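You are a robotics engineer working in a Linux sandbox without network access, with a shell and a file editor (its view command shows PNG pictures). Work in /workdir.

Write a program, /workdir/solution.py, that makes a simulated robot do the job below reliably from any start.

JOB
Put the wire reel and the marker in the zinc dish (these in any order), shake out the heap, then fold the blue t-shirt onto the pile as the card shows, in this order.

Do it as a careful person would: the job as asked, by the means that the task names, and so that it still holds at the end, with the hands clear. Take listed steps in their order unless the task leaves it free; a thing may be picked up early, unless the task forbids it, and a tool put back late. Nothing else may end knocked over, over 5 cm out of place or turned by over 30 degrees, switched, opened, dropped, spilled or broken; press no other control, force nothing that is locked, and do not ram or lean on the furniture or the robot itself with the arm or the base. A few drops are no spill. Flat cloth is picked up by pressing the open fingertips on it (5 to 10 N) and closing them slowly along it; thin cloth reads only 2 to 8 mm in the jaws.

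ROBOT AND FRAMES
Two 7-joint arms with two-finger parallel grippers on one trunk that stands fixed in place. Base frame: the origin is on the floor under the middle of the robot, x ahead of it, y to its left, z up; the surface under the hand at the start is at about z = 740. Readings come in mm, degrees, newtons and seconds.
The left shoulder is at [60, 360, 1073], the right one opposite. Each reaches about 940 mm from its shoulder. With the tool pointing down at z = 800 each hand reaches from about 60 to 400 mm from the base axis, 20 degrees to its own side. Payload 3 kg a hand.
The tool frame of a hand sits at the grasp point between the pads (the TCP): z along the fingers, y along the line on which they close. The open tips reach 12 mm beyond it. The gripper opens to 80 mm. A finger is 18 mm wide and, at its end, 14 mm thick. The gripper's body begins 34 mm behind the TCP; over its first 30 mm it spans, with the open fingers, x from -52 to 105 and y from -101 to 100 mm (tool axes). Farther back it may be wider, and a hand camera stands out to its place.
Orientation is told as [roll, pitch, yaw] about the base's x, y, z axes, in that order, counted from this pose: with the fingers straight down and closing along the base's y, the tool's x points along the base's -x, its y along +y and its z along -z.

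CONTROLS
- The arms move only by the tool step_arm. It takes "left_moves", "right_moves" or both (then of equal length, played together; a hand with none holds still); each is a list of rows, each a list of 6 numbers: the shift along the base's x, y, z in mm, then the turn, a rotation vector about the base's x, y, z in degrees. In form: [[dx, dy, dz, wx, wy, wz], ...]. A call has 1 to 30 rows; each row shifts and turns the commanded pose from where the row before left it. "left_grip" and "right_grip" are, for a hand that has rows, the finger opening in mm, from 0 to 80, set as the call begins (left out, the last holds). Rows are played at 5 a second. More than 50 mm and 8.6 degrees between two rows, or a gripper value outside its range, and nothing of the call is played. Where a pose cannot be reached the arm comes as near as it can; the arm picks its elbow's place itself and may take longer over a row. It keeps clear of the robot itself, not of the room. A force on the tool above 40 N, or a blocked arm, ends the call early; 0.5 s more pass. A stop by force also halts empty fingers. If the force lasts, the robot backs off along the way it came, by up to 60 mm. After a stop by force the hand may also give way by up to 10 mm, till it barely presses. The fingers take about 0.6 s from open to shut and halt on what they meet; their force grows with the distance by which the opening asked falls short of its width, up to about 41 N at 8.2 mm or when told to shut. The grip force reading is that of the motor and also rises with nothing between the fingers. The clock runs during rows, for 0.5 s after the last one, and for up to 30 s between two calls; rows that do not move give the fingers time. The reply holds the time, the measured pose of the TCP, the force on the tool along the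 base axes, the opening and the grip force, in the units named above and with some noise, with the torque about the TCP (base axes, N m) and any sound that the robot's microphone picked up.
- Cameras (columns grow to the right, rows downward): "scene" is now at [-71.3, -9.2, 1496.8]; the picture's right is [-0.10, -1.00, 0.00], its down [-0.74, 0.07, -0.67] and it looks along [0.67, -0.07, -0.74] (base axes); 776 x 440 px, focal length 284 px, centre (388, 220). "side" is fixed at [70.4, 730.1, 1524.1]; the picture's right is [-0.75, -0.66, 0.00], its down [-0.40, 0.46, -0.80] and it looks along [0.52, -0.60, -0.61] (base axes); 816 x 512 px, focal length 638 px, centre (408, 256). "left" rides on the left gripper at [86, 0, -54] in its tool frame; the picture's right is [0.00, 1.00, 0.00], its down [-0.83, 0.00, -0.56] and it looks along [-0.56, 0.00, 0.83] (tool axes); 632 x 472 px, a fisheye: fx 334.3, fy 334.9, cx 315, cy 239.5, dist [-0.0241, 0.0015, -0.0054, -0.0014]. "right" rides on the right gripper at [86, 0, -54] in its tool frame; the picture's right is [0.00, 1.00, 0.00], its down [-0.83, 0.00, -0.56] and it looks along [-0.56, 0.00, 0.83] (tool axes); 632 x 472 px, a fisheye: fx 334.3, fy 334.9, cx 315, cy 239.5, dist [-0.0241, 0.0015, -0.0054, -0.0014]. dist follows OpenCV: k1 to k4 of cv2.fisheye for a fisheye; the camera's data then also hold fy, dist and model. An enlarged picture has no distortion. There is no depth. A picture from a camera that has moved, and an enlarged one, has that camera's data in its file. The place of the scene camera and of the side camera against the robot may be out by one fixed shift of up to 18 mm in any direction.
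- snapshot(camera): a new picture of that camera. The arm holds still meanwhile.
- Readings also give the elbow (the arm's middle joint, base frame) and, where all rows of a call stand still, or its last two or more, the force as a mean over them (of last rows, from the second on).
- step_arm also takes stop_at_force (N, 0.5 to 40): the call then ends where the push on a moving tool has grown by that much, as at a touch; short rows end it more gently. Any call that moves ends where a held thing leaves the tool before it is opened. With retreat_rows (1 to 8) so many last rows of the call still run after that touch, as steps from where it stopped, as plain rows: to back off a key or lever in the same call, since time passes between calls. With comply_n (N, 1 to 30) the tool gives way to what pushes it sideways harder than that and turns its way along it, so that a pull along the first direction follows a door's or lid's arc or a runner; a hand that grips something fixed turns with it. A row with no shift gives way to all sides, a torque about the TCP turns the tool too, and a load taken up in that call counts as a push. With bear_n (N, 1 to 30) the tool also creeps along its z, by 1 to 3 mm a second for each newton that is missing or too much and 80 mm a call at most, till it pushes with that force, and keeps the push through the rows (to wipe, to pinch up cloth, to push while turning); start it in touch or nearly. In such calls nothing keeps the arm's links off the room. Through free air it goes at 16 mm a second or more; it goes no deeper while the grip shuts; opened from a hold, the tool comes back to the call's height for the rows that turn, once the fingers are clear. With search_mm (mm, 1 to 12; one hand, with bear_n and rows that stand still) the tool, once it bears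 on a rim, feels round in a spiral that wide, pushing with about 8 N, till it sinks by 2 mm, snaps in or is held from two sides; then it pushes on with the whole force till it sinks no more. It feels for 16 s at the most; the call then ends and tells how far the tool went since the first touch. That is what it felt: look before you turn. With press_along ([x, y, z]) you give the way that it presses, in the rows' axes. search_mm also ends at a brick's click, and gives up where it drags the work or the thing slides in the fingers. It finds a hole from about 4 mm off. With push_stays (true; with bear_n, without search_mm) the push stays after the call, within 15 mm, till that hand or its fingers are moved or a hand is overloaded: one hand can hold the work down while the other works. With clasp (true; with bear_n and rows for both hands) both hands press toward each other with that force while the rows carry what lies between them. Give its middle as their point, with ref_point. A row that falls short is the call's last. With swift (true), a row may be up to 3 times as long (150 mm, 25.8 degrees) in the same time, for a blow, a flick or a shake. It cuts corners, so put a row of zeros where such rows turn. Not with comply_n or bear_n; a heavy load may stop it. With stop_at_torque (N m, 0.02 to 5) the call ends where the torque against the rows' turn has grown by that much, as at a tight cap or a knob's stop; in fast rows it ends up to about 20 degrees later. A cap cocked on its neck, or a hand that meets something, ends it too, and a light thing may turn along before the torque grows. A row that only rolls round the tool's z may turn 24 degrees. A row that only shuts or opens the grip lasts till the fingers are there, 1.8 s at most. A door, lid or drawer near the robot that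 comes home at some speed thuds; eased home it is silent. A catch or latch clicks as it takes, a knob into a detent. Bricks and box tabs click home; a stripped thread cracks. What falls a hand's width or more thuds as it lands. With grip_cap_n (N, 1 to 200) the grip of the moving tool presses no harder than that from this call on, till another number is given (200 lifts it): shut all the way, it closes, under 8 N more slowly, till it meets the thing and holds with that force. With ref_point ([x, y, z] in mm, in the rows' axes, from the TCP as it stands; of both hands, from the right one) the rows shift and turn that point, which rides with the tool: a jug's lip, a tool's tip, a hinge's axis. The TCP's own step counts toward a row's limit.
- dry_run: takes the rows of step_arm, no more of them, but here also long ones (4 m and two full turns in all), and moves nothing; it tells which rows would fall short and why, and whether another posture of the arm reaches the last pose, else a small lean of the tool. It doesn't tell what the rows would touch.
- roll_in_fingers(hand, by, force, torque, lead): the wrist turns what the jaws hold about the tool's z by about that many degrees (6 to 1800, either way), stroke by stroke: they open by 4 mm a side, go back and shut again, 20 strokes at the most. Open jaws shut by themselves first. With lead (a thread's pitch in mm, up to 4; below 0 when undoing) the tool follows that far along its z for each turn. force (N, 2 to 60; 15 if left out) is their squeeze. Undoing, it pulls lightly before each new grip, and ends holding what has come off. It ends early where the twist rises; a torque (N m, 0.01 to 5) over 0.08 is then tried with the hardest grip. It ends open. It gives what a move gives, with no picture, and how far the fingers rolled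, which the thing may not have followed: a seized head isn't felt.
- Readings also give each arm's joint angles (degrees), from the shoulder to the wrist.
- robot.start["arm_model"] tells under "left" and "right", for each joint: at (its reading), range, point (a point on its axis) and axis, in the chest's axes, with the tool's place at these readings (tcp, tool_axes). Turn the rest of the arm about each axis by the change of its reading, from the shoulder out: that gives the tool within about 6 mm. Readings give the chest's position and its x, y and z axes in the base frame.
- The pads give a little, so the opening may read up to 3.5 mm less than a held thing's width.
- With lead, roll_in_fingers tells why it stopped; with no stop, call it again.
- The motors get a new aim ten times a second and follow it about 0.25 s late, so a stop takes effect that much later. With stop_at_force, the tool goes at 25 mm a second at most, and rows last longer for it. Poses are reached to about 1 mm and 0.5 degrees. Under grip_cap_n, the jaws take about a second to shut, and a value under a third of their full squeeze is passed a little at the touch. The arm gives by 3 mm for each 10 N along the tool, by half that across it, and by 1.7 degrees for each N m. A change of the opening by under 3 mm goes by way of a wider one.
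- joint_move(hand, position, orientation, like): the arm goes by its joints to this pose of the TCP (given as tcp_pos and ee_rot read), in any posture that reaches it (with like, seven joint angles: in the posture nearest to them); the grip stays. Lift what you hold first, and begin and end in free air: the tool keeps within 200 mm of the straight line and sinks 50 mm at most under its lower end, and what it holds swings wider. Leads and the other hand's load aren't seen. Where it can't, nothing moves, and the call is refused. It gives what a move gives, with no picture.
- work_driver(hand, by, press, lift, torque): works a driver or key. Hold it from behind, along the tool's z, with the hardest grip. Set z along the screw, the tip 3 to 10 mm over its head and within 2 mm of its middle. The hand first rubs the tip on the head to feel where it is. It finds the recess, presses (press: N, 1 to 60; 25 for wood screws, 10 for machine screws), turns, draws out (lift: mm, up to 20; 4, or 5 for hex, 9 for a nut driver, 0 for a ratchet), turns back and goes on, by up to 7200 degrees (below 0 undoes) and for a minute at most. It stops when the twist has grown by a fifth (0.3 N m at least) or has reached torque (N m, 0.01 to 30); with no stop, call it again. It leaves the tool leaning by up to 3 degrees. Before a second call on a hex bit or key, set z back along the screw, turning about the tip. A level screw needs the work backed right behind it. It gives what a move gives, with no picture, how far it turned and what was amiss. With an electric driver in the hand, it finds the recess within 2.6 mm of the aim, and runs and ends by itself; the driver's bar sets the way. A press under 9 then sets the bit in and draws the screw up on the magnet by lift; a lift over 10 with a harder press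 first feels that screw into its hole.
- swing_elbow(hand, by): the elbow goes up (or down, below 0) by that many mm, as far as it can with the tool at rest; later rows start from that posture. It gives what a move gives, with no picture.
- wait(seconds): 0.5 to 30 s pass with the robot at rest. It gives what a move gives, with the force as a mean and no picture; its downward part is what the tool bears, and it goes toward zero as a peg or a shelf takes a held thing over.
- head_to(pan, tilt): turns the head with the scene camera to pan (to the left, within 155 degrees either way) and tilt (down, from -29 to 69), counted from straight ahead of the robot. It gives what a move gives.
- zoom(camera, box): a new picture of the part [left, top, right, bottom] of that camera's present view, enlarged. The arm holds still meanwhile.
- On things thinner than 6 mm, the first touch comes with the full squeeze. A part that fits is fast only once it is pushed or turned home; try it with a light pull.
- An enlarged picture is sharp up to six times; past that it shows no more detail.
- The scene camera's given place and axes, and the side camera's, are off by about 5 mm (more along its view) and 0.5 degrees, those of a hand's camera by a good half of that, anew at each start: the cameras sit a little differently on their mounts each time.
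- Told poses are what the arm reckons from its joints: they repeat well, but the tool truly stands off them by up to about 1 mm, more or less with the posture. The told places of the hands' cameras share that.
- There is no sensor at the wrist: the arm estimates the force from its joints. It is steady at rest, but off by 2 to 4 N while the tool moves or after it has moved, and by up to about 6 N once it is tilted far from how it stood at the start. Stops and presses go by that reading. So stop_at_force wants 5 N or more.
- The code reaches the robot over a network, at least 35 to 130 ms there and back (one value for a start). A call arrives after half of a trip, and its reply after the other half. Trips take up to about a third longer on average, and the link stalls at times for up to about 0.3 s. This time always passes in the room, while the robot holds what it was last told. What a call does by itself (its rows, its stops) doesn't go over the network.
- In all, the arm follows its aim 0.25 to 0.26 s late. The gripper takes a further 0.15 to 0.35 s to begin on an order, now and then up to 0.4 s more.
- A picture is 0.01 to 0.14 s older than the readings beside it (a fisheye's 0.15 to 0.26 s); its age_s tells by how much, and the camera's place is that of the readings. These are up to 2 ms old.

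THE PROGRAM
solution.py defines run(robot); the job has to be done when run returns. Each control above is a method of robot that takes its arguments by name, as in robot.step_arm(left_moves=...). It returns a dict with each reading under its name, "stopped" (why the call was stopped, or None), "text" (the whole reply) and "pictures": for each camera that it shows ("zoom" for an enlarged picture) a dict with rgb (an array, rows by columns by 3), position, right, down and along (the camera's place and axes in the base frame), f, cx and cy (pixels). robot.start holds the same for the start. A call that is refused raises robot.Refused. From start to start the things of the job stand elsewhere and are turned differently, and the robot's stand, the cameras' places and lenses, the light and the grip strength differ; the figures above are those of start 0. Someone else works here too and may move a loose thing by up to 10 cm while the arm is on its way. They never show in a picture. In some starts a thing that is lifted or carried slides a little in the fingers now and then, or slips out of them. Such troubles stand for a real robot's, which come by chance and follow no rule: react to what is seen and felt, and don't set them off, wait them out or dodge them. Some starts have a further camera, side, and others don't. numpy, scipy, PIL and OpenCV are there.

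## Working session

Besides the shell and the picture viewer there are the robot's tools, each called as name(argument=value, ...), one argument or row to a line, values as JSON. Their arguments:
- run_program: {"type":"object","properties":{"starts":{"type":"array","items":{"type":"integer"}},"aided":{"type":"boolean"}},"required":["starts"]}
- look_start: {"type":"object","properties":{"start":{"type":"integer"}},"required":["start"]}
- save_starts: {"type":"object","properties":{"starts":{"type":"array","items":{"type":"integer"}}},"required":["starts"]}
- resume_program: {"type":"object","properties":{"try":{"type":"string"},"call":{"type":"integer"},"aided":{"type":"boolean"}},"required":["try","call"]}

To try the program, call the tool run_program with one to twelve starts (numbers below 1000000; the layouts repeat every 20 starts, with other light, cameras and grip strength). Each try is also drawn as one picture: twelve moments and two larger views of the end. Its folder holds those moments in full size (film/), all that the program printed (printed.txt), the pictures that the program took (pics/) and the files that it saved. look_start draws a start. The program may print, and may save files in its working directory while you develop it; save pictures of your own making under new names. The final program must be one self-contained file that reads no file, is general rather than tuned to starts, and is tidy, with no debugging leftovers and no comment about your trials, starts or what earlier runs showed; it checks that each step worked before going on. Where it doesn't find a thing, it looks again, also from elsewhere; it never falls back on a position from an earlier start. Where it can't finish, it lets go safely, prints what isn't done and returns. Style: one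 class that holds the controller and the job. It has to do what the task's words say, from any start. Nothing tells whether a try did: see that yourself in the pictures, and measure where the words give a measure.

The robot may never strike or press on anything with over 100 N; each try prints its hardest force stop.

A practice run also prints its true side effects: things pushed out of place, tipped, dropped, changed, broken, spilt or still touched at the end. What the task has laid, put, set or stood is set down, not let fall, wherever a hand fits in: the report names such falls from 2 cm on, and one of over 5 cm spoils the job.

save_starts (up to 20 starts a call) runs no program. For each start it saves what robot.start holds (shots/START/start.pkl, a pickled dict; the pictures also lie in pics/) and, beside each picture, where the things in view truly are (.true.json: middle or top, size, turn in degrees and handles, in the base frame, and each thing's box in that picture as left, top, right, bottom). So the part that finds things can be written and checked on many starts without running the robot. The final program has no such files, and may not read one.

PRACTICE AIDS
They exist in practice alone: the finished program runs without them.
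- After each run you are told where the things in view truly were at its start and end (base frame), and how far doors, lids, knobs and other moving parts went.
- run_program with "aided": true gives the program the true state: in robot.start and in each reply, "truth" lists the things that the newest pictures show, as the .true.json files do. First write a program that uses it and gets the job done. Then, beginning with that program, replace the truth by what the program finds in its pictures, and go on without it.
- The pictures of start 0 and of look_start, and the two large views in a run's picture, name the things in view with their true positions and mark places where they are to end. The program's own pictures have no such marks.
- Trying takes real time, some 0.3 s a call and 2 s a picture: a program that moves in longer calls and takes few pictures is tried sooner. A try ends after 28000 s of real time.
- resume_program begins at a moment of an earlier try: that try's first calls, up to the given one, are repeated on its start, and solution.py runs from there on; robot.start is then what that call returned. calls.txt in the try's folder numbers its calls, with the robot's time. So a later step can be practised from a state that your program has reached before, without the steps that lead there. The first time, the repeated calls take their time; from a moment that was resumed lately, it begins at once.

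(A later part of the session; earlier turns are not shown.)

View /workdir/dev/out/scenes0.png

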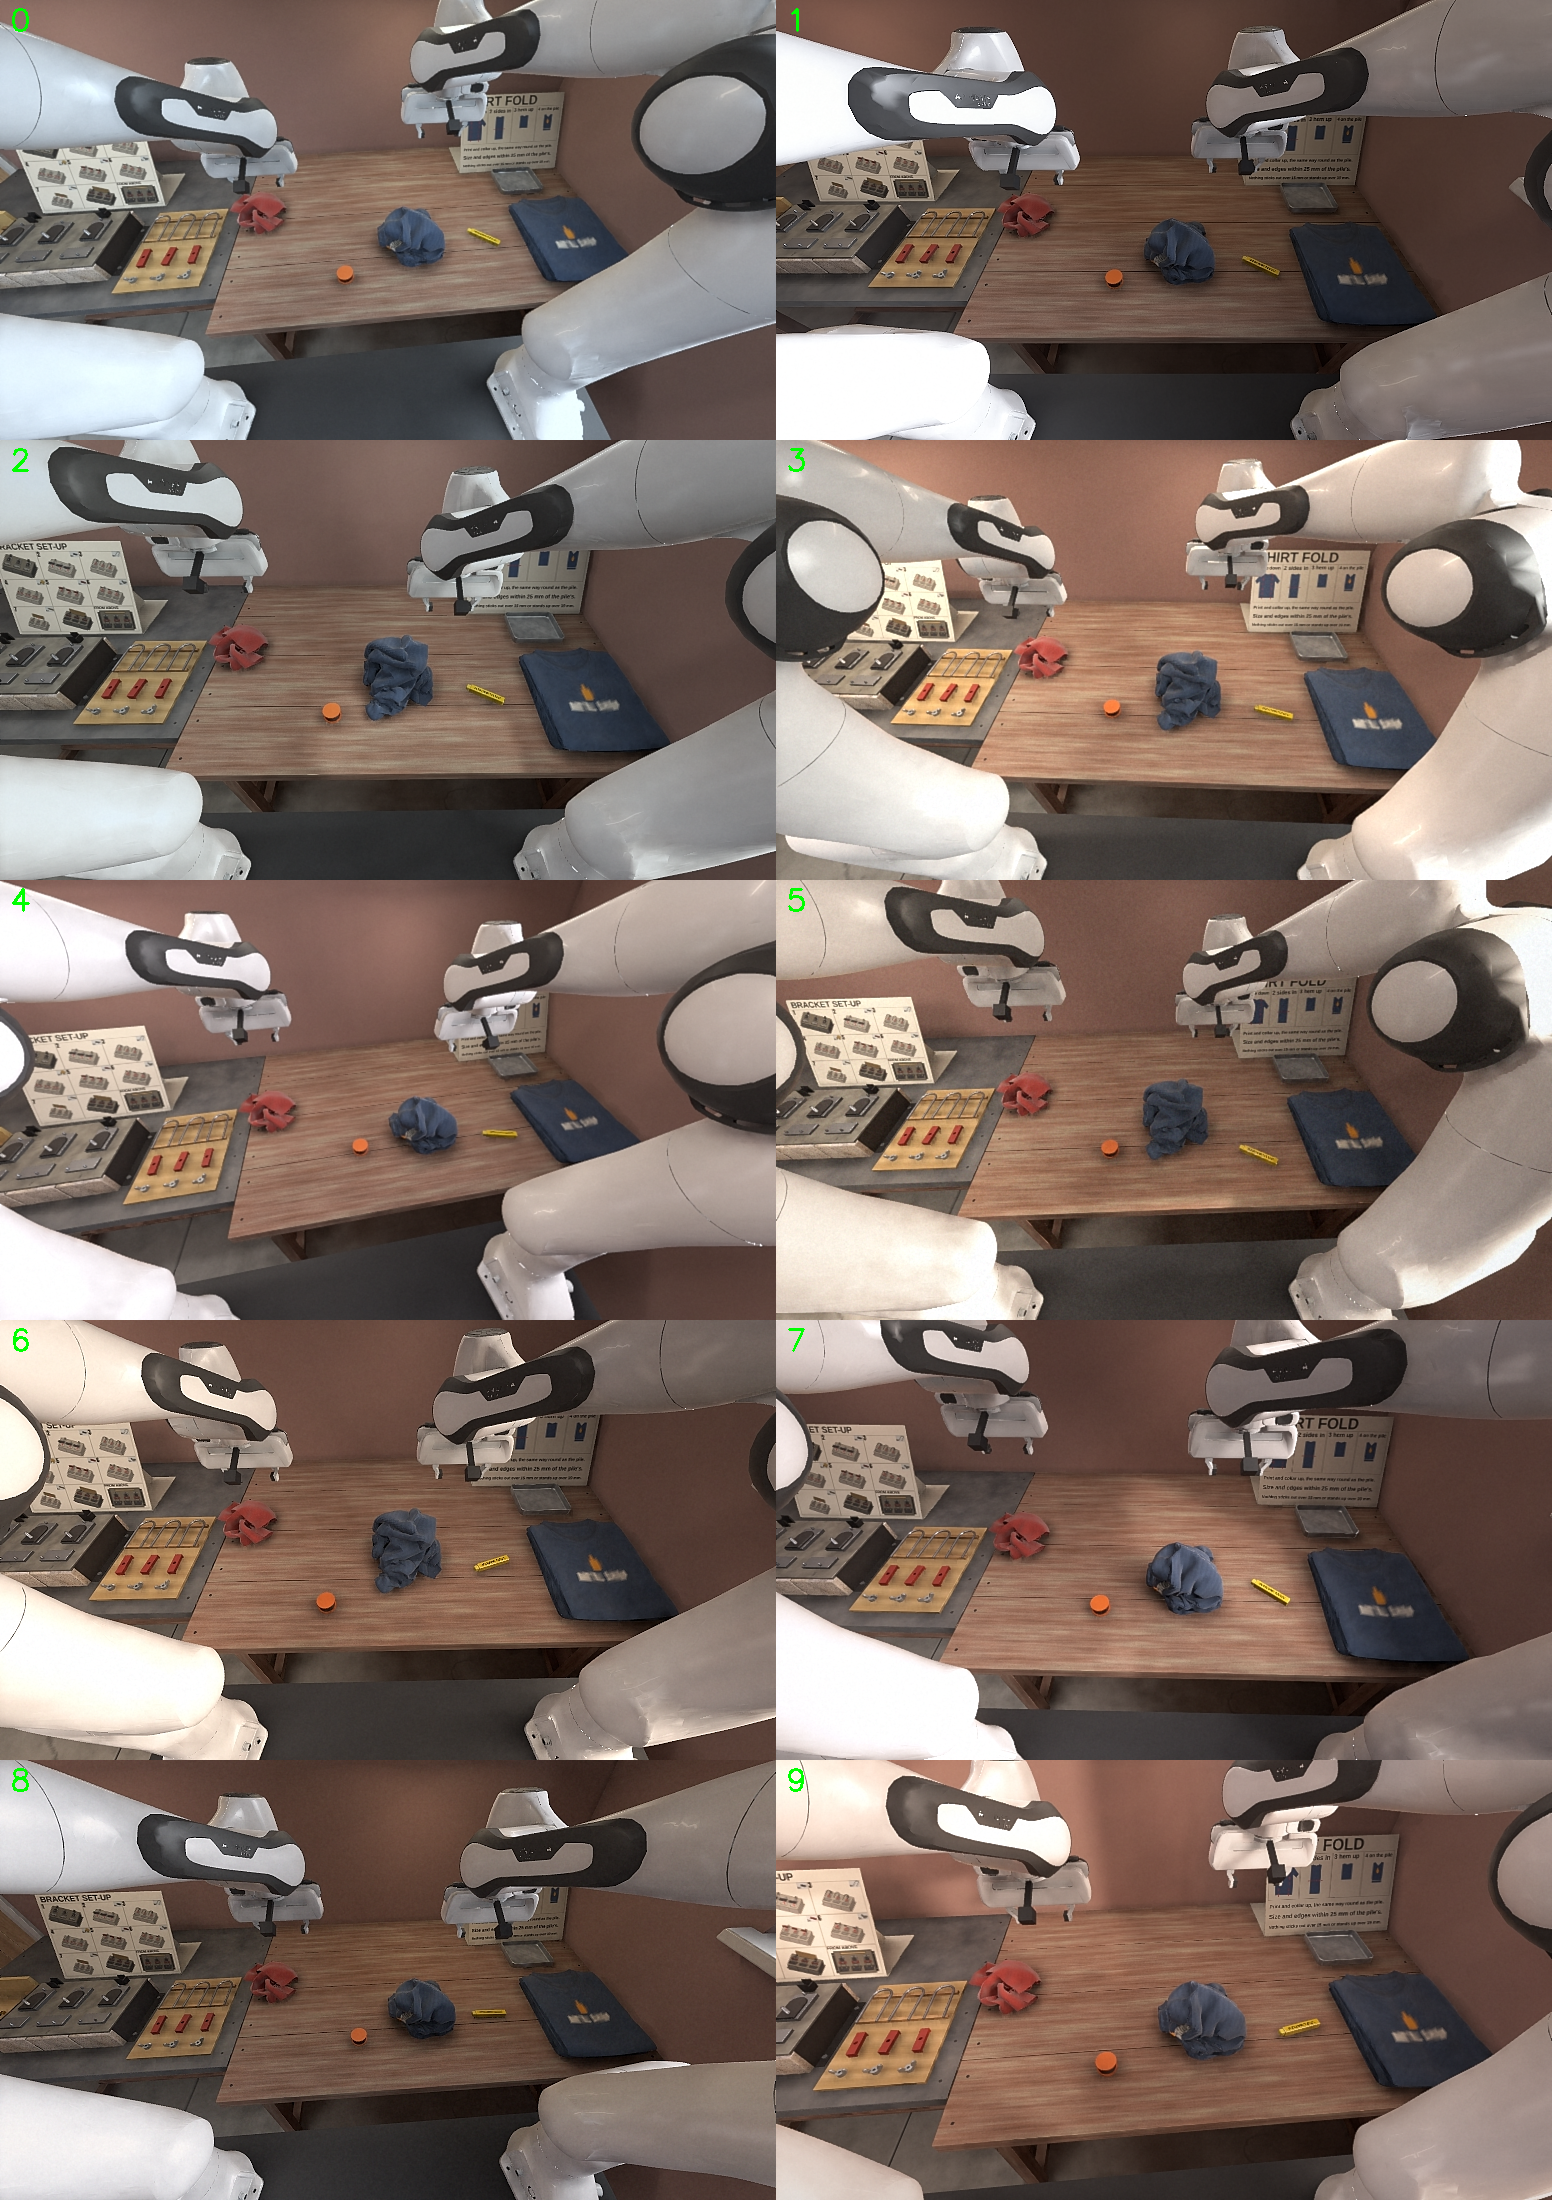

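View /workdir/dev/out/scenes10.png

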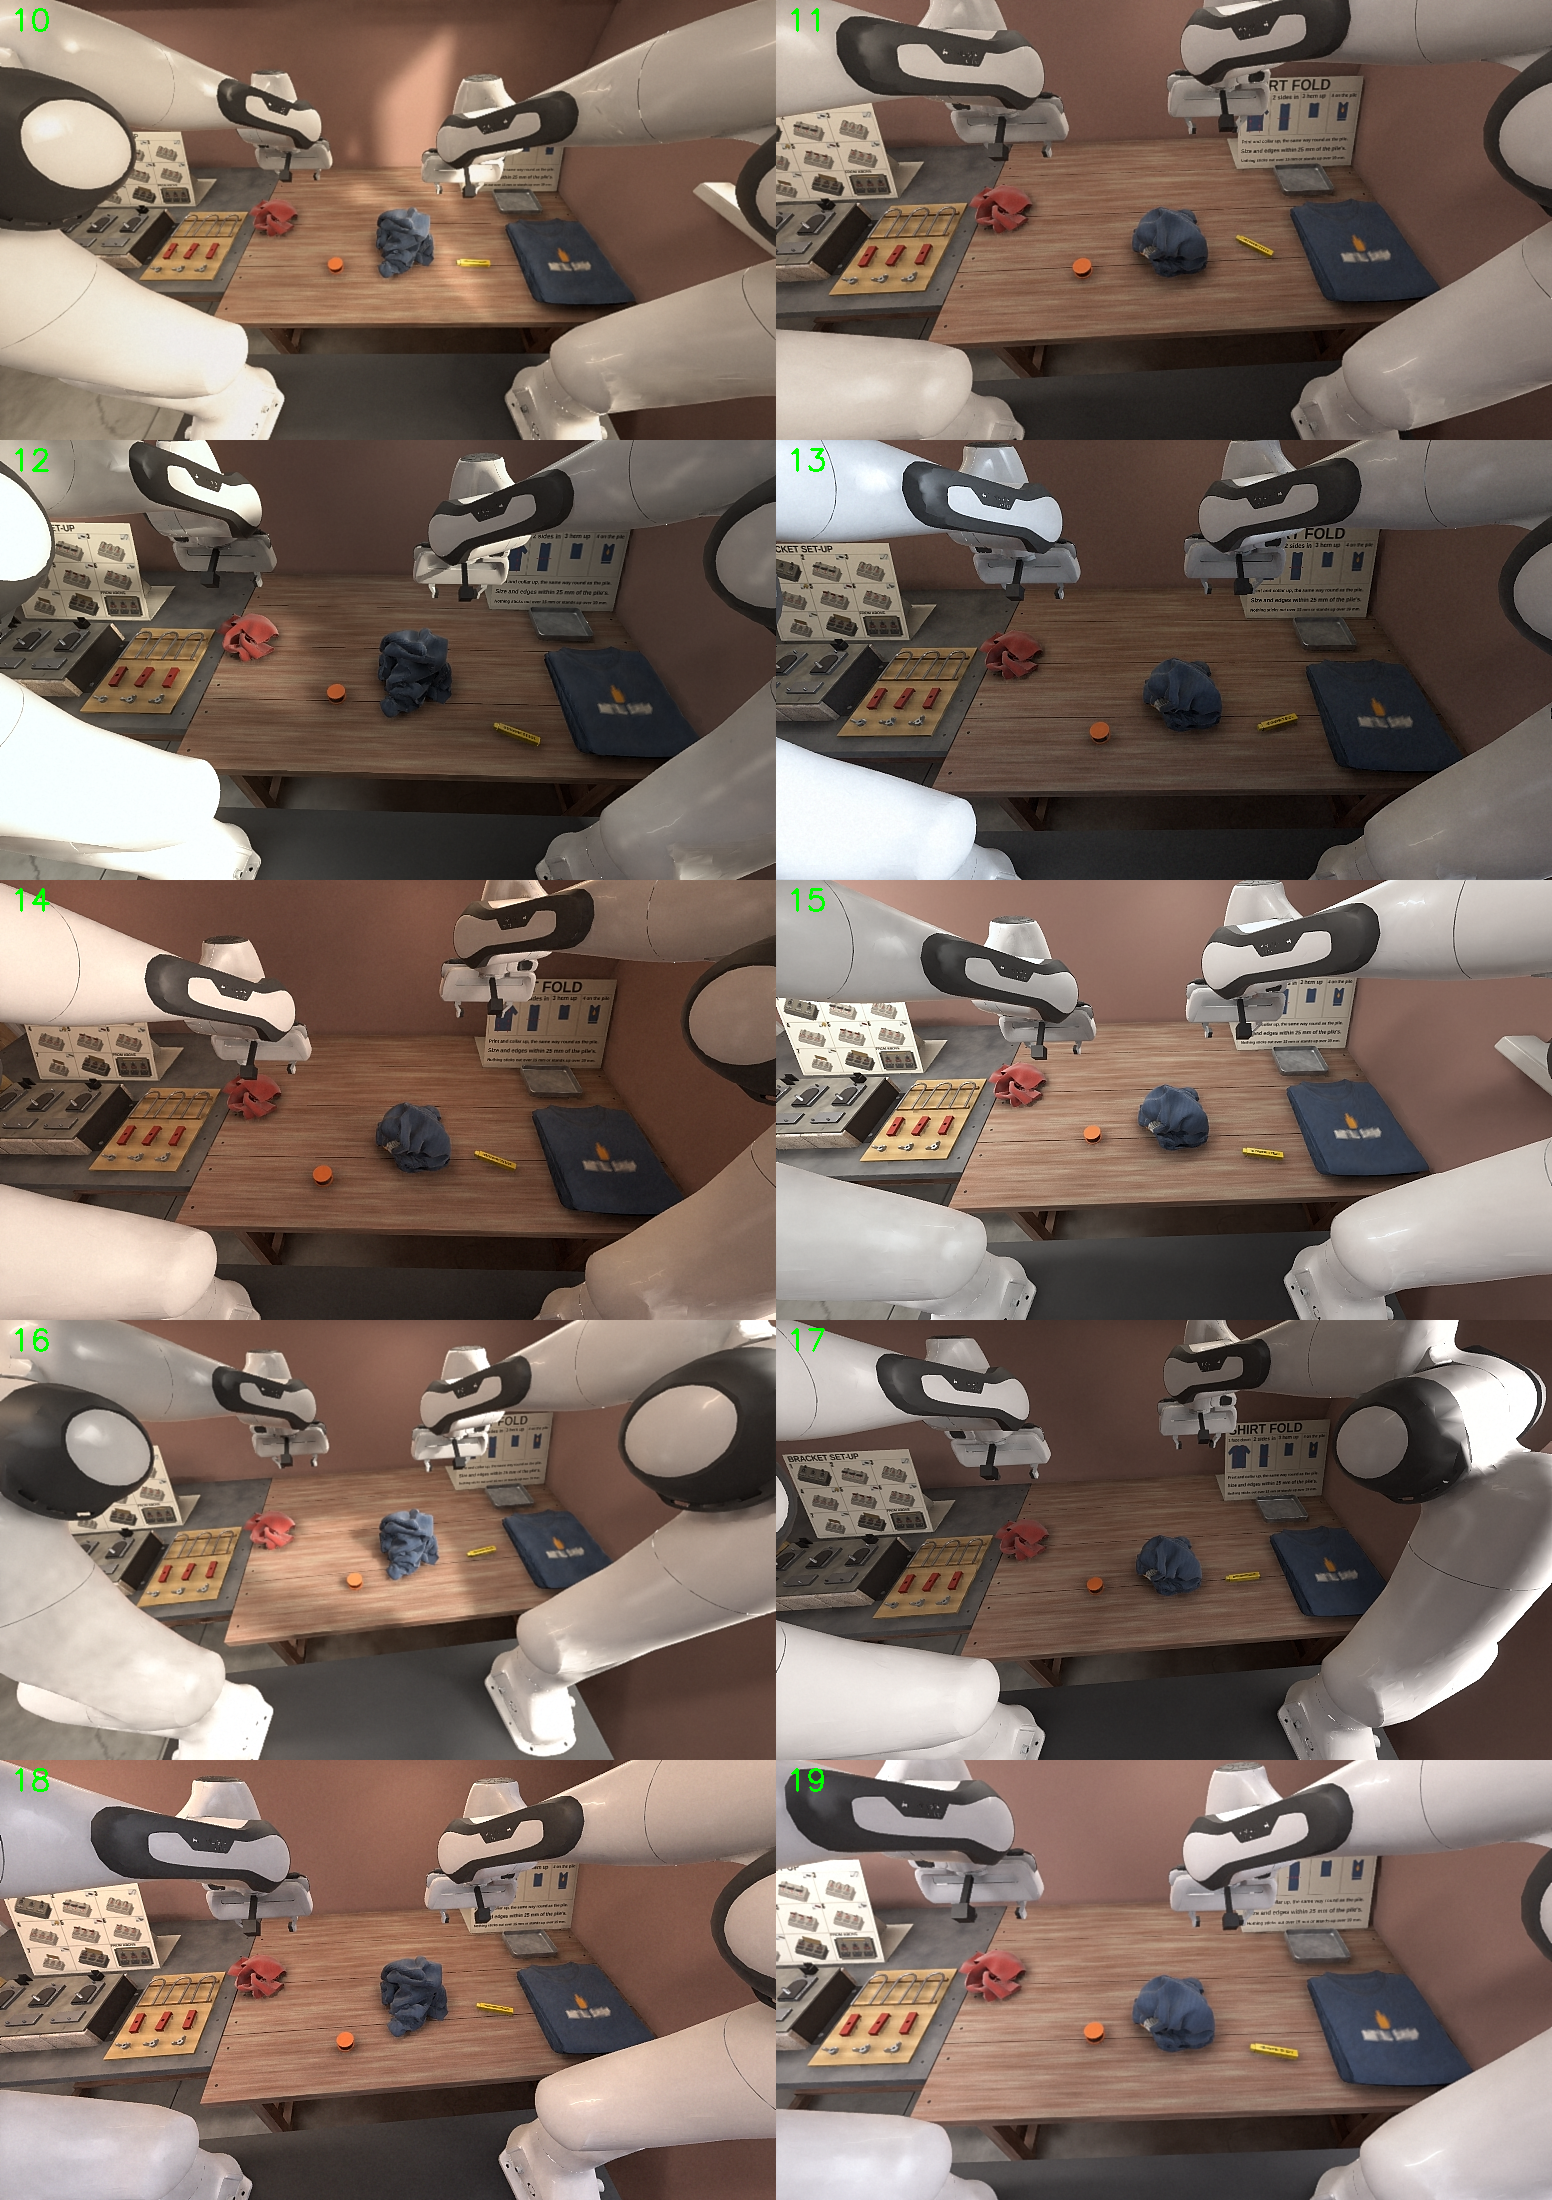

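```bash
cd /workdir; cat > solution.py <<'E'
import numpy as np, time, pickle
def run(robot):
    s=robot.start
    print([k for k in s])
    L=np.array(s['left_tcp_pos']);R=np.array(s['right_tcp_pos'])
    def mv(l,r):
        nonlocal L,R
        dl=np.array(l)-L;dr=np.array(r)-R
        n=int(max(np.linalg.norm(dl),np.linalg.norm(dr))/45)+1
        t=time.time()
        o=robot.step_arm(left_moves=[list(dl/n)+[0,0,0]]*n,right_moves=[list(dr/n)+[0,0,0]]*n)
        print(time.time()-t,o['text'],list(o.get('pictures',{})))
        L=np.array(l,float);R=np.array(r,float)
        return o
    mv([400,500,1200],[450,-200,1200])
    o=robot.snapshot(camera='scene');print(o['text'],[k for k in o])
    o=robot.zoom(camera='scene',box=[440,70,640,200]);print(o['text'],{k:v for k,v in o['pictures']['zoom'].items() if k!='rgb'},o['pictures']['zoom']['rgb'].shape)
    mv([400,500,1200],[560,-500,1000])
    o=robot.snapshot(camera='right')
    o=robot.zoom(camera='right',box=[150,150,480,400]);print(o['text'],{k:v for k,v in o['pictures']['zoom'].items() if k!='rgb'},o['pictures']['zoom']['rgb'].shape)
    mv([400,500,1200],[400,-530,1100])
    o=robot.snapshot(camera='right')
    mv([400,500,1200],[450,-50,1050])
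    o=robot.snapshot(camera='right')
    print(o.get('truth'))
E
```

```text
(no output)
```

run_program(
  starts=[3],
  aided=true,
)

```text
start 3: the program ran to its end; ended at 12 s after 10 calls; force stops 0; side effects: none; picture: runs/002_start3/film.png
truly, at the start (base frame, mm): wire reel middle [459.0, 185.0, 754.0], turned 94.0 degrees; odds dish top [763.0, -525.0, 744.0], turned -90.0 degrees; marker middle [465.0, -300.0, 749.0], turned 72.0 degrees; blue t-shirt middle [541.0, -36.0, 784.0], its own corners (two of the hem, then the upper outer ends) [[533.0, 57.0, 743.0], [559.0, -47.0, 742.0], [415.0, 44.0, 752.0], [600.0, 32.0, 741.0]], the middle of its top edge [509.0, -146.0, 744.0], 12% lying open; red towel middle [677.0, 470.0, 760.0], its own corners [[638.0, 465.0, 741.0], [599.0, 400.0, 762.0], [626.0, 427.0, 772.0], [707.0, 593.0, 741.0]], 25% lying open; bent rod middle [624.0, 632.0, 762.0], turned -88.0 degrees; clamp strap middle [503.0, 639.0, 756.0], turned 2.0 degrees; wing nut middle [426.0, 639.0, 759.0], turned -50.0 degrees; bent rod middle [624.0, 714.0, 762.0], turned -92.0 degrees; clamp strap middle [503.0, 714.0, 756.0], turned -3.0 degrees; rod board middle [551.0, 714.0, 749.0], turned -90.0 degrees; wing nut middle [426.0, 714.0, 759.0], turned -70.0 degrees
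truly, at the end (base frame, mm): wire reel middle [459.0, 185.0, 754.0], turned 94.0 degrees; odds dish top [763.0, -525.0, 744.0], turned -90.0 degrees; marker middle [465.0, -300.0, 749.0], turned 72.0 degrees; blue t-shirt middle [541.0, -36.0, 784.0], its own corners (two of the hem, then the upper outer ends) [[533.0, 57.0, 743.0], [559.0, -47.0, 742.0], [415.0, 44.0, 752.0], [600.0, 32.0, 741.0]], the middle of its top edge [509.0, -146.0, 744.0], 12% lying open
e_s': 0.201} (632, 632, 3)
2.433359384536743 time_s: 8.3
left_tcp_pos: [399.6, 500.2, 1200.1]
left_ee_rot: [0.0, 0.0, 0.0]
left_wrist_force: [0.5, -0.5, 0.7]
left_ft_torque: [0.03, 0.1, -0.04]
left_gripper_width: 80.0
left_gripper_force: 0.1
left_joint angles: [-10.2, -35.3, -9.2, 132.8, -5.4, 82.2, -16.9]
left_elbow: [-57.0, 351.9, 1378.0]
right_tcp_pos: [399.9, -530.6, 1100.4]
right_ee_rot: [0.0, 0.0, 0.1]
right_wrist_force: [0.4, 3.9, -1.8]
right_ft_torque: [-0.59, 0.18, 0.07]
right_gripper_width: 80.0
right_gripper_force: 0.1
right_joint angles: [-4.3, -33.0, -19.8, 144.5, -11.5, 67.4, -16.6]
right_elbow: [-49.1, -380.0, 1380.0]
left joints allow a turn about the tool's z of: [250.0, -210.0]
right joints allow a turn about the tool's z of: [200.0, -240.0]
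chest position: [-0.2, -0.0, 1073.0]
chest axes: [[1.0, 0.0, 0.0001], [0.0, 1.0, -0.0001], [-0.0001, 0.0001, 1.0]]
head pan, tilt: [1.4, 45.0] []
2.6389832496643066 time_s: 11.9
left_tcp_pos: [400.6, 499.1, 1200.1]
left_ee_rot: [0.0, 0.0, 0.0]
left_wrist_force: [-0.6, -0.5, 0.7]
left_ft_torque: [-0.03, 0.13, 0.06]
left_gripper_width: 80.0
left_gripper_force: 0.0
left_joint angles: [-10.1, -35.2, -9.1, 132.7, -5.3, 82.2, -16.8]
left_elbow: [-56.1, 353.0, 1377.8]
right_tcp_pos: [448.7, -51.9, 1050.6]
right_ee_rot: [0.0, 0.0, 0.1]
right_wrist_force: [-0.9, 1.1, 0.1]
right_ft_torque: [-0.15, -0.13, 0.11]
right_gripper_width: 80.0
right_gripper_force: 0.0
right_joint angles: [17.0, -8.0, 20.8, 130.4, 3.4, 57.1, 35.7]
right_elbow: [82.1, -322.0, 1396.9]
left joints allow a turn about the tool's z of: [250.0, -210.0]
right joints allow a turn about the tool's z of: [80.0, -240.0]
chest position: [-0.1, -0.0, 1073.0]
chest axes: [[1.0, 0.0, 0.0], [0.0, 1.0, -0.0001], [0.0, 0.0001, 1.0]]
head pan, tilt: [1.4, 45.0] []
[{'name': 'wire reel', 'centre': [459.0, 185.0, 754.0], 'size': [48.0, 48.0, 28.0], 'yaw': 94.0, 'tilt': 0, 'foot_top_z': [740.0, 768.0]}, {'name': 'odds dish', 'top': [763.0, -525.0, 744.0], 'size': [164.0, 134.0], 'yaw': -90.0}, {'name': 'marker', 'centre': [465.0, -300.0, 749.0], 'size': [111.0, 18.0, 18.0], 'yaw': 72.0, 'tilt': 0, 'foot_top_z': [740.0, 758.0]}, {'name': 'blue t-shirt', 'centre': [541.0, -36.0, 784.0], 'corners': [[396.0, 29.0, 747.0], [469.0, -145.0, 750.0], [616.0, -100.0, 801.0], [611.0, 53.0, 743.0]], 'top_z': 884.0, 'own_corners': [[533.0, 57.0, 743.0], [559.0, -47.0, 742.0], [415.0, 44.0, 752.0], [600.0, 32.0, 741.0]], 'lies_open': 0.12, 'neck': [509.0, -146.0, 744.0]}]
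```

```bash
cd /workdir; ls -R runs/002_start3 | head -60; cat runs/002_start3/calls.txt; grep -v -E "^(left|right|chest|head)" runs/002_start3/printed.txt | cut -c1-600
```

```text
runs/002_start3:
calls.txt
film
film.png
pics
printed.txt
solution.py

runs/002_start3/film:
00_0s.png
01_0s.png
02_3s.png
03_3s.png
04_3s.png
05_3s.png
06_8s.png
07_8s.png
08_8s.png
09_8s.png
10_12s.png
11_12s.png

runs/002_start3/pics:
000_left.json
000_left.png
000_right.json
000_right.png
000_scene.json
000_scene.png
000_side.json
000_side.png
002_scene.json
002_scene.png
003_zoom.json
003_zoom.png
005_right.json
005_right.png
006_zoom.json
006_zoom.png
009_right.json
009_right.png
011_right.json
011_right.png
1 2.7 s step_arm
2 2.8 s snapshot
3 2.8 s zoom
4 5.9 s step_arm
5 6.0 s snapshot
6 6.0 s zoom
7 8.3 s step_arm
8 8.4 s snapshot
9 11.9 s step_arm
10 11.9 s snapshot
['stopped', 'text', 'time_s', 'left_tcp_pos', 'left_ee_rot', 'left_wrist_force', 'left_ft_torque', 'left_gripper_width', 'left_gripper_force', 'left_joint angles', 'left_elbow', 'right_tcp_pos', 'right_ee_rot', 'right_wrist_force', 'right_ft_torque', 'right_gripper_width', 'right_gripper_force', 'right_joint angles', 'right_elbow', 'chest position', 'chest axes', 'head pan, tilt', 'truth', 'pictures', 'arm_model']
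2.9326765537261963 time_s: 2.7
taken ['stopped', 'text', 'taken', 'truth', 'pictures']
3.38 times; it has an f, cx and cy of its own {'position': array([ -67.5,    2.4, 1501.8]), 'right': array([ 0.0244, -0.9997,  0.    ]), 'down': array([-0.7072, -0.0172, -0.7069]), 'along': array([ 0.7066,  0.0172, -0.7074]), 'f': 1011.6, 'cx': -126.5, 'cy': 507.7, 'age_s': 0.092} (440, 776, 3)
3.235671043395996 time_s: 5.9
1.58 times; it has an f, cx and cy of its own {'position': array([ 473.2, -499.6, 1055.3]), 'right': array([-1.1e-03,  1.0e+00,  3.0e-04]), 'down': array([8.256e-01, 7.000e-04, 5.643e-01]), 'along': array([ 0.5643,  0.0009, -0.8256]), 'f': 527.1, 'cx': 315.8, 'cy': 242.1, 'age_s': 0.201} (632, 632, 3)
2.433359384536743 time_s: 8.3
2.6389832496643066 time_s: 11.9
[{'name': 'wire reel', 'centre': [459.0, 185.0, 754.0], 'size': [48.0, 48.0, 28.0], 'yaw': 94.0, 'tilt': 0, 'foot_top_z': [740.0, 768.0]}, {'name': 'odds dish', 'top': [763.0, -525.0, 744.0], 'size': [164.0, 134.0], 'yaw': -90.0}, {'name': 'marker', 'centre': [465.0, -300.0, 749.0], 'size': [111.0, 18.0, 18.0], 'yaw': 72.0, 'tilt': 0, 'foot_top_z': [740.0, 758.0]}, {'name': 'blue t-shirt', 'centre': [541.0, -36.0, 784.0], 'corners': [[396.0, 29.0, 747.0], [469.0, -145.0, 750.0], [616.0, -100.0, 801.0], [611.0, 53.0, 743.0]], 'top_z': 884.0, 'own_corners': [[533.0, 57.0, 743.0], [559.0, -47.0, 
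```

View /workdir/runs/002_start3/pics/003_zoom.png

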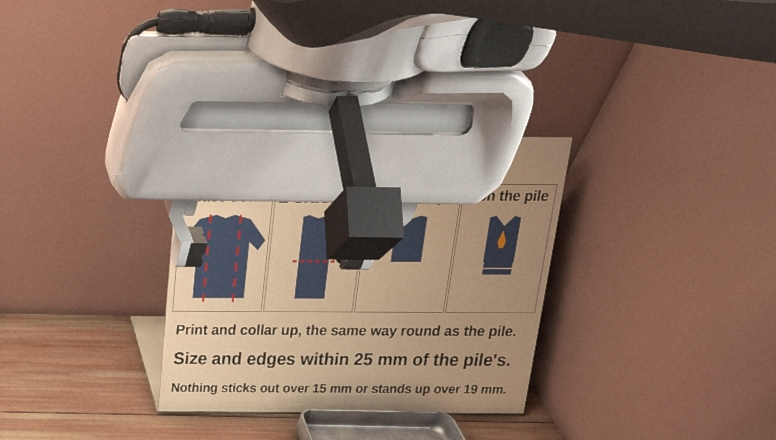

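View /workdir/runs/002_start3/pics/006_zoom.png

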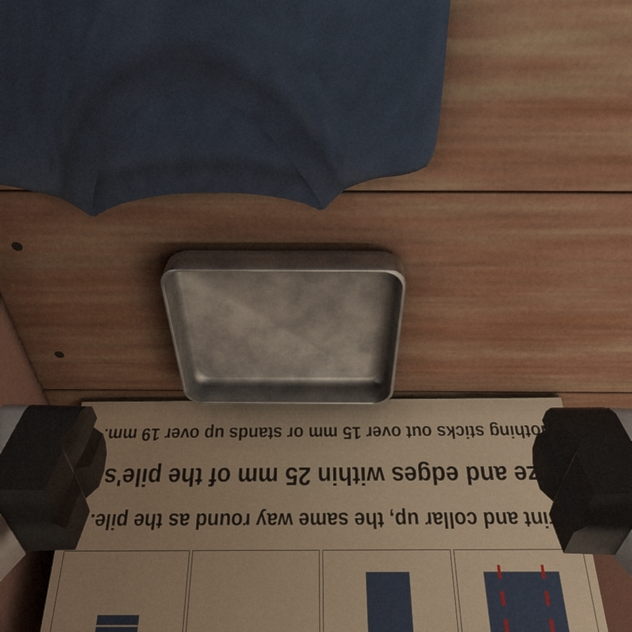

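View /workdir/runs/002_start3/pics/009_right.png

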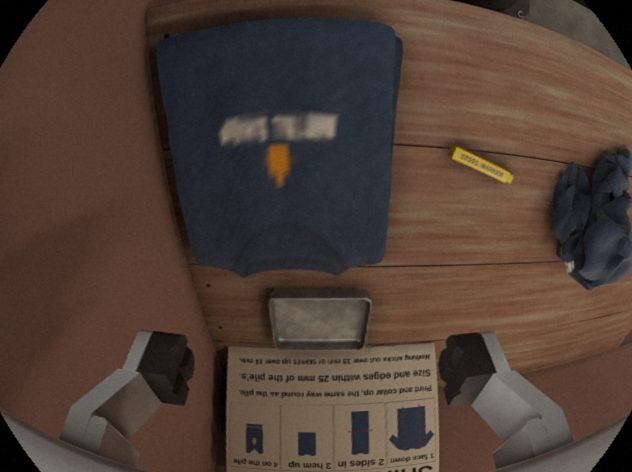

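View /workdir/runs/002_start3/film.png

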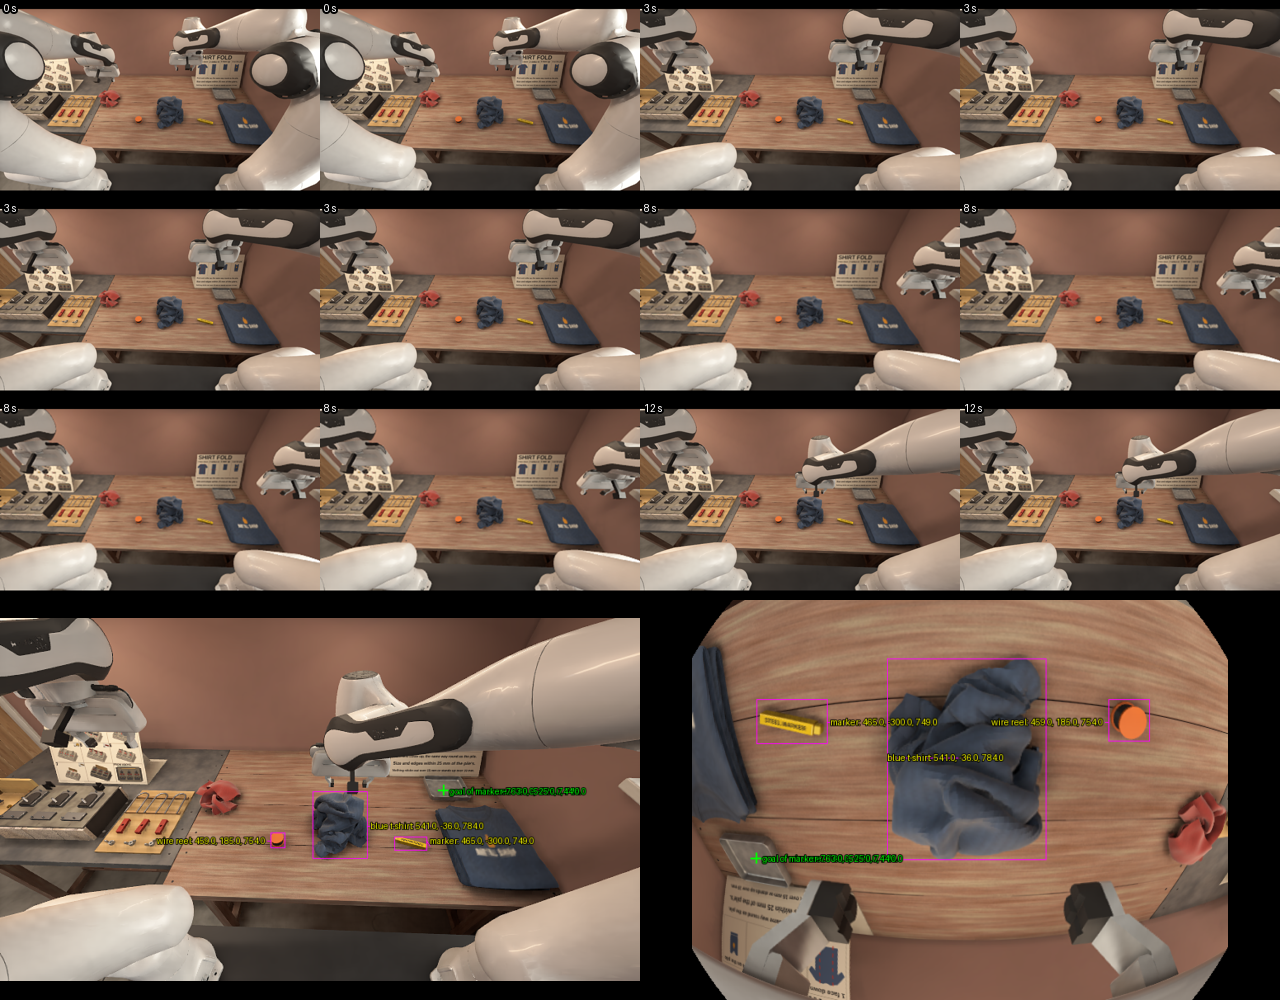

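```bash
cd /workdir; which gcc g++ cc clang tcc rustc go as ld; python3 --version; pip list 2>/dev/null | head -40; lscpu | grep -E "Model name|Flags" | cut -c1-300; df -h /workdir | tail -1
cat > dev/cam.py <<'E'
import json,cv2,numpy as np
def load(path):
    path=path.replace('.png','')
    c=json.load(open(path+'.json'))
    for k in('position','right','down','along'): c[k]=np.array(c[k],float)
    c['rgb']=cv2.imread(path+'.png')[:,:,::-1].copy()
    return c
def project(c,P):
    d=np.asarray(P,float)-c['position']
    x,y,z=d@c['right'],d@c['down'],d@c['along']
    if c.get('model')=='fisheye':
        r=np.hypot(x,y)+1e-9;t=np.arctan2(r,z);k=c['dist'];t2=t*t
        td=t*(1+t2*(k[0]+t2*(k[1]+t2*(k[2]+t2*k[3]))))
        td=np.where(t>1.3,9,td)
        return np.stack([c['cx']+c['f']*td*x/r,c['cy']+c['fy']*td*y/r],-1)
    z=np.maximum(z,1e-3)
    return np.stack([c['cx']+c['f']*x/z,c['cy']+c['f']*y/z],-1)
def rays(c,uv):
    uv=np.asarray(uv,float)
    a=(uv[...,0]-c['cx'])/c['f'];b=(uv[...,1]-c['cy'])/c.get('fy',c['f'])
    if c.get('model')=='fisheye':
        td=np.hypot(a,b)+1e-9;t=td.copy();k=c['dist']
        for _ in range(8):
            t2=t*t;t=td/(1+t2*(k[0]+t2*(k[1]+t2*(k[2]+t2*k[3]))))
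        s=np.sin(t)/td;v=np.stack([a*s,b*s,np.cos(t)],-1)
    else:
        v=np.stack([a,b,np.ones_like(a)],-1);v/=np.linalg.norm(v,axis=-1,keepdims=True)
    return v@np.stack([c['right'],c['down'],c['along']])
def onplane(c,uv,z=740):
    r=rays(c,uv);return c['position']+r*((z-c['position'][2])/r[...,2])[...,None]
def top(c,x0=200,x1=1100,y0=-900,y1=700,res=2,z=740,grid=True):
    xs=np.arange(x1,x0,-res);ys=np.arange(y1,y0,-res)
    X,Y=np.meshgrid(xs,ys,indexing='ij')
    uv=project(c,np.stack([X,Y,np.full(X.shape,z)],-1)).astype(np.float32)
    im=cv2.remap(c['rgb'],uv[...,0],uv[...,1],cv2.INTER_LINEAR)[:,:,::-1].copy()
    if grid:
        for x in range(int(np.ceil(x0/100))*100,int(x1),100):
            r=int((x1-x)/res);cv2.putText(im,str(x),(2,r+4),0,.4,(0,255,0),1)
            for y in range(int(np.ceil(y0/100))*100,int(y1),100):
                q=int((y1-y)/res);cv2.drawMarker(im,(q,r),(0,255,0),0,5,1)
        for y in range(int(np.ceil(y0/100))*100,int(y1),100):
            cv2.putText(im,str(y),(int((y1-y)/res)-14,12),0,.4,(0,255,0),1)
    return im
E
cd dev; python3 -c "
from cam import *
a=top(load('../runs/002_start3/pics/002_scene'),res=1.5)
b=top(load('../runs/002_start3/pics/009_right'),x0=200,x1=1100,y0=-800,y1=0,res=1.5,z=770)
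cv2.imwrite('out/a.png',np.hstack([a,b]))
"
```

```text
Python 3.13.15
/dev/vda        252G  1.5G   80G   2% /which: no gcc in (/usr/local/sbin:/usr/local/bin:/usr/sbin:/usr/bin:/sbin:/bin)
which: no g++ in (/usr/local/sbin:/usr/local/bin:/usr/sbin:/usr/bin:/sbin:/bin)
which: no cc in (/usr/local/sbin:/usr/local/bin:/usr/sbin:/usr/bin:/sbin:/bin)
which: no clang in (/usr/local/sbin:/usr/local/bin:/usr/sbin:/usr/bin:/sbin:/bin)
which: no tcc in (/usr/local/sbin:/usr/local/bin:/usr/sbin:/usr/bin:/sbin:/bin)
which: no rustc in (/usr/local/sbin:/usr/local/bin:/usr/sbin:/usr/bin:/sbin:/bin)
which: no go in (/usr/local/sbin:/usr/local/bin:/usr/sbin:/usr/bin:/sbin:/bin)
which: no as in (/usr/local/sbin:/usr/local/bin:/usr/sbin:/usr/bin:/sbin:/bin)
which: no ld in (/usr/local/sbin:/usr/local/bin:/usr/sbin:/usr/bin:/sbin:/bin)
bash: lscpu: command not found
```

View /workdir/dev/out/a.png

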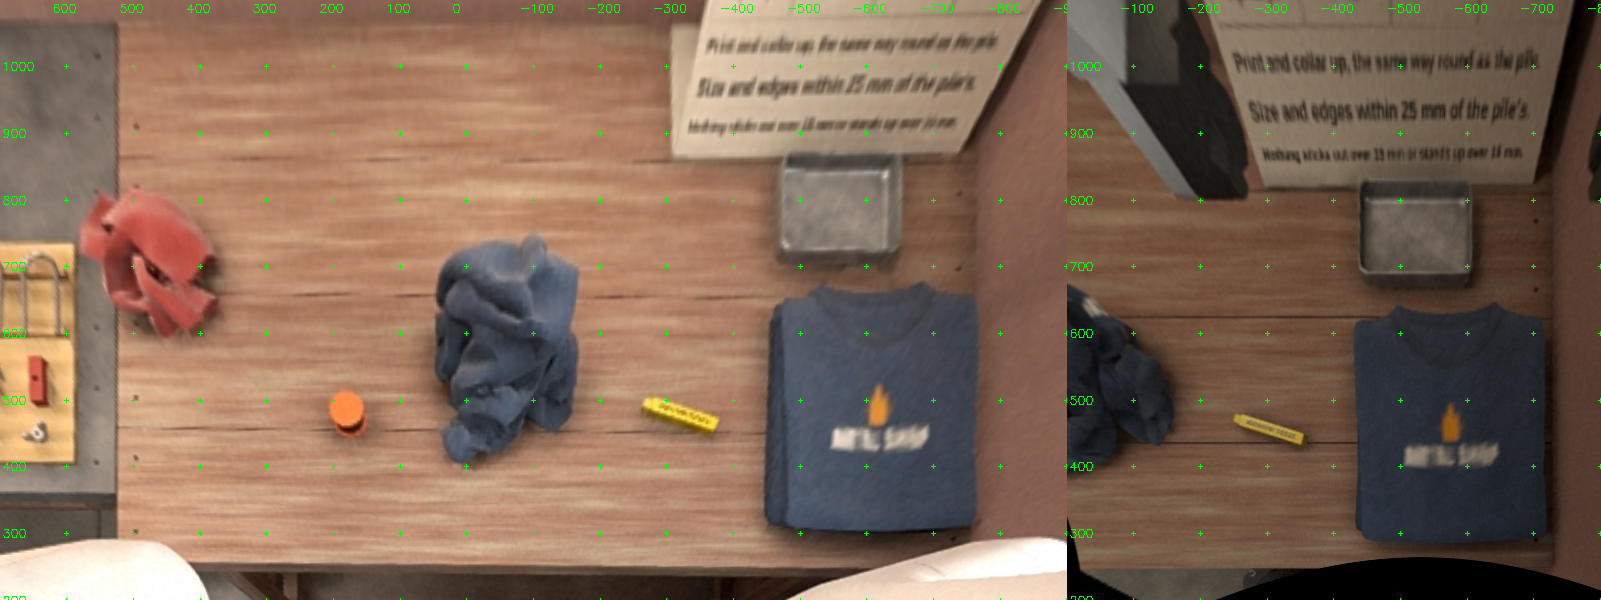

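```bash
cd /workdir; cat > dev/lib.py <<'E'
import numpy as np, time, pickle, cv2
from scipy.spatial.transform import Rotation as Rot
R0=np.diag([-1.,1,-1])
def ori(yaw=0,pitch=0,roll=0):
    return Rot.from_euler('xyz',[roll,pitch,yaw],degrees=True).as_matrix()
def A(*a): return np.array(a,float)
class X:
    def __init__(s,robot):
        s.r=robot; s.o=dict(robot.start); s.t0=time.time()
        if 'left_tcp_pos' not in s.o: s.o.update(robot.wait(seconds=0.5))
    def pos(s,h): return np.array(s.o[h+'_tcp_pos'],float)
    def rot(s,h): return Rot.from_euler('xyz',s.o[h+'_ee_rot'],degrees=True).as_matrix()
    def log(s,tag=''):
        o=s.o
        print(f"[{o['time_s']:.1f}|{time.time()-s.t0:.0f}] {tag}",*[f"{h[0]}:{np.round(s.pos(h)).astype(int).tolist()} r{np.round(o[h+'_ee_rot']).astype(int).tolist()} F{o[h+'_wrist_force']} w{o[h+'_gripper_width']} g{o[h+'_gripper_force']}" for h in('left','right')],o.get('stopped') or '')
    def call(s,tag='',**k):
        o=s.r.step_arm(**k); s.o.update(o); s.log(tag)
        ex=[l for l in o['text'].split('\n') if not l.startswith(('time_s','left_','right_','chest','head','left joints','right joints'))]
        if ex: print('     ',ex)
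        return o
    def go(s,tag='',step=45,turn=8,grip=None,hold=0,**k):
        """left=/right= lists of waypoints (p,R or None)"""
        W={h:k.pop(h) for h in('left','right') if h in k}
        W={h:(w if isinstance(w,list) else [w]) for h,w in W.items()}
        cur={h:(s.pos(h),s.rot(h)) for h in W}
        rows={h:[] for h in W}
        for i in range(max(len(w) for w in W.values())):
            d={}
            for h,w in W.items():
                p,R=w[min(i,len(w)-1)]
                p=np.array(p,float);R=cur[h][1] if R is None else R
                d[h]=np.r_[p-cur[h][0],Rot.from_matrix(R@cur[h][1].T).as_rotvec(degrees=True)]
                cur[h]=(p,R)
            n=max(1,*[int(np.ceil(max(np.linalg.norm(v[:3])/step,np.linalg.norm(v[3:])/turn))) for v in d.values()])
            for h in W: rows[h]+=[(d[h]/n).tolist()]*n
        for h in W: rows[h]+=[[0]*6]*hold
        n=len(next(iter(rows.values())))
        for a in range(0,n,30):
            kk=dict(k)
            for h in W:
                kk[h+'_moves']=rows[h][a:a+30]
                if grip is not None: 
                    g=grip.get(h) if isinstance(grip,dict) else grip
                    if g is not None: kk[h+'_grip']=g
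            o=s.call(tag,**kk)
            if o['stopped']: break
        return o
    def grip(s,h,w,n=1,**k):
        hs=[h] if isinstance(h,str) else h
        for h in hs: k[h+'_moves']=[[0]*6]*n;k[h+'_grip']=w
        return s.call(f'grip {w}',**k)
    def snap(s,c):
        o=s.r.snapshot(camera=c)
        if 'truth' in o: s.o['truth']=o['truth']
        return o['pictures'][c]
    def zoom(s,c,box):
        o=s.r.zoom(camera=c,box=box)
        if 'truth' in o: s.o['truth']=o['truth']
        return o['pictures']['zoom']
    def truth(s,n):
        for t in s.o['truth']:
            if t['name']==n: return t
    def shirt(s):
        t=s.truth('blue t-shirt'); print('    shirt',{k:v for k,v in (t or {}).items() if k not in('name','box','corners')}); return t
E
cat > dev/mk.sh <<'E'
#!/bin/bash
cat /workdir/dev/lib.py - > /workdir/solution.py
E
chmod +x dev/mk.sh; dev/mk.sh <<'E'
def run(robot):
    x=X(robot)
    m=x.truth('marker');r=x.truth('wire reel');d=A(*x.truth('odds dish')['top'])
    p=A(*r['centre'])
    x.go('over reel',left=([350,550,1100],ori()),right=(p+[0,0,200],ori()))
    x.go('down',right=(p+[0,0,4],None))
    x.grip('right',0,grip_cap_n=15)
    x.go('carry',right=[(p+[0,0,220],None),(d+[25,0,230],None),(d+[25,0,40],None)])
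    x.go('set',right=(d+[25,0,5],None),step=5,stop_at_force=5)
    x.grip('right',62)
    p=A(*m['centre'])
    x.go('over marker',right=[(d+[25,0,150],None),(p+[0,0,150],ori(m['yaw'])),(p+[0,0,6],None)])
    x.grip('right',0,grip_cap_n=15)
    x.go('carry',right=[(p+[0,0,150],None),(d+[-32,0,150],ori(90)),(d+[-32,0,35],None)])
    x.go('set',right=(d+[-32,0,0],None),step=5,stop_at_force=5)
    x.grip('right',30)
    x.go('up',right=[(d+[-32,0,200],None),([500,-400,1000],ori())])
    x.snap('right')
    t=x.shirt();p=A(*t['centre'])
    x.go('over heap',right=[(p+[0,0,230],None),(p+[0,0,30],None)],grip=80)
    x.grip('right',0,grip_cap_n=200)
    x.go('lift',right=[([500,-100,1250],None)])
    x.snap('scene');x.snap('side');x.shirt()
    x.go('lift',right=[([480,-100,1500],None)])
    x.snap('scene');x.snap('side');x.shirt()
E
```

```text
(no output)
```

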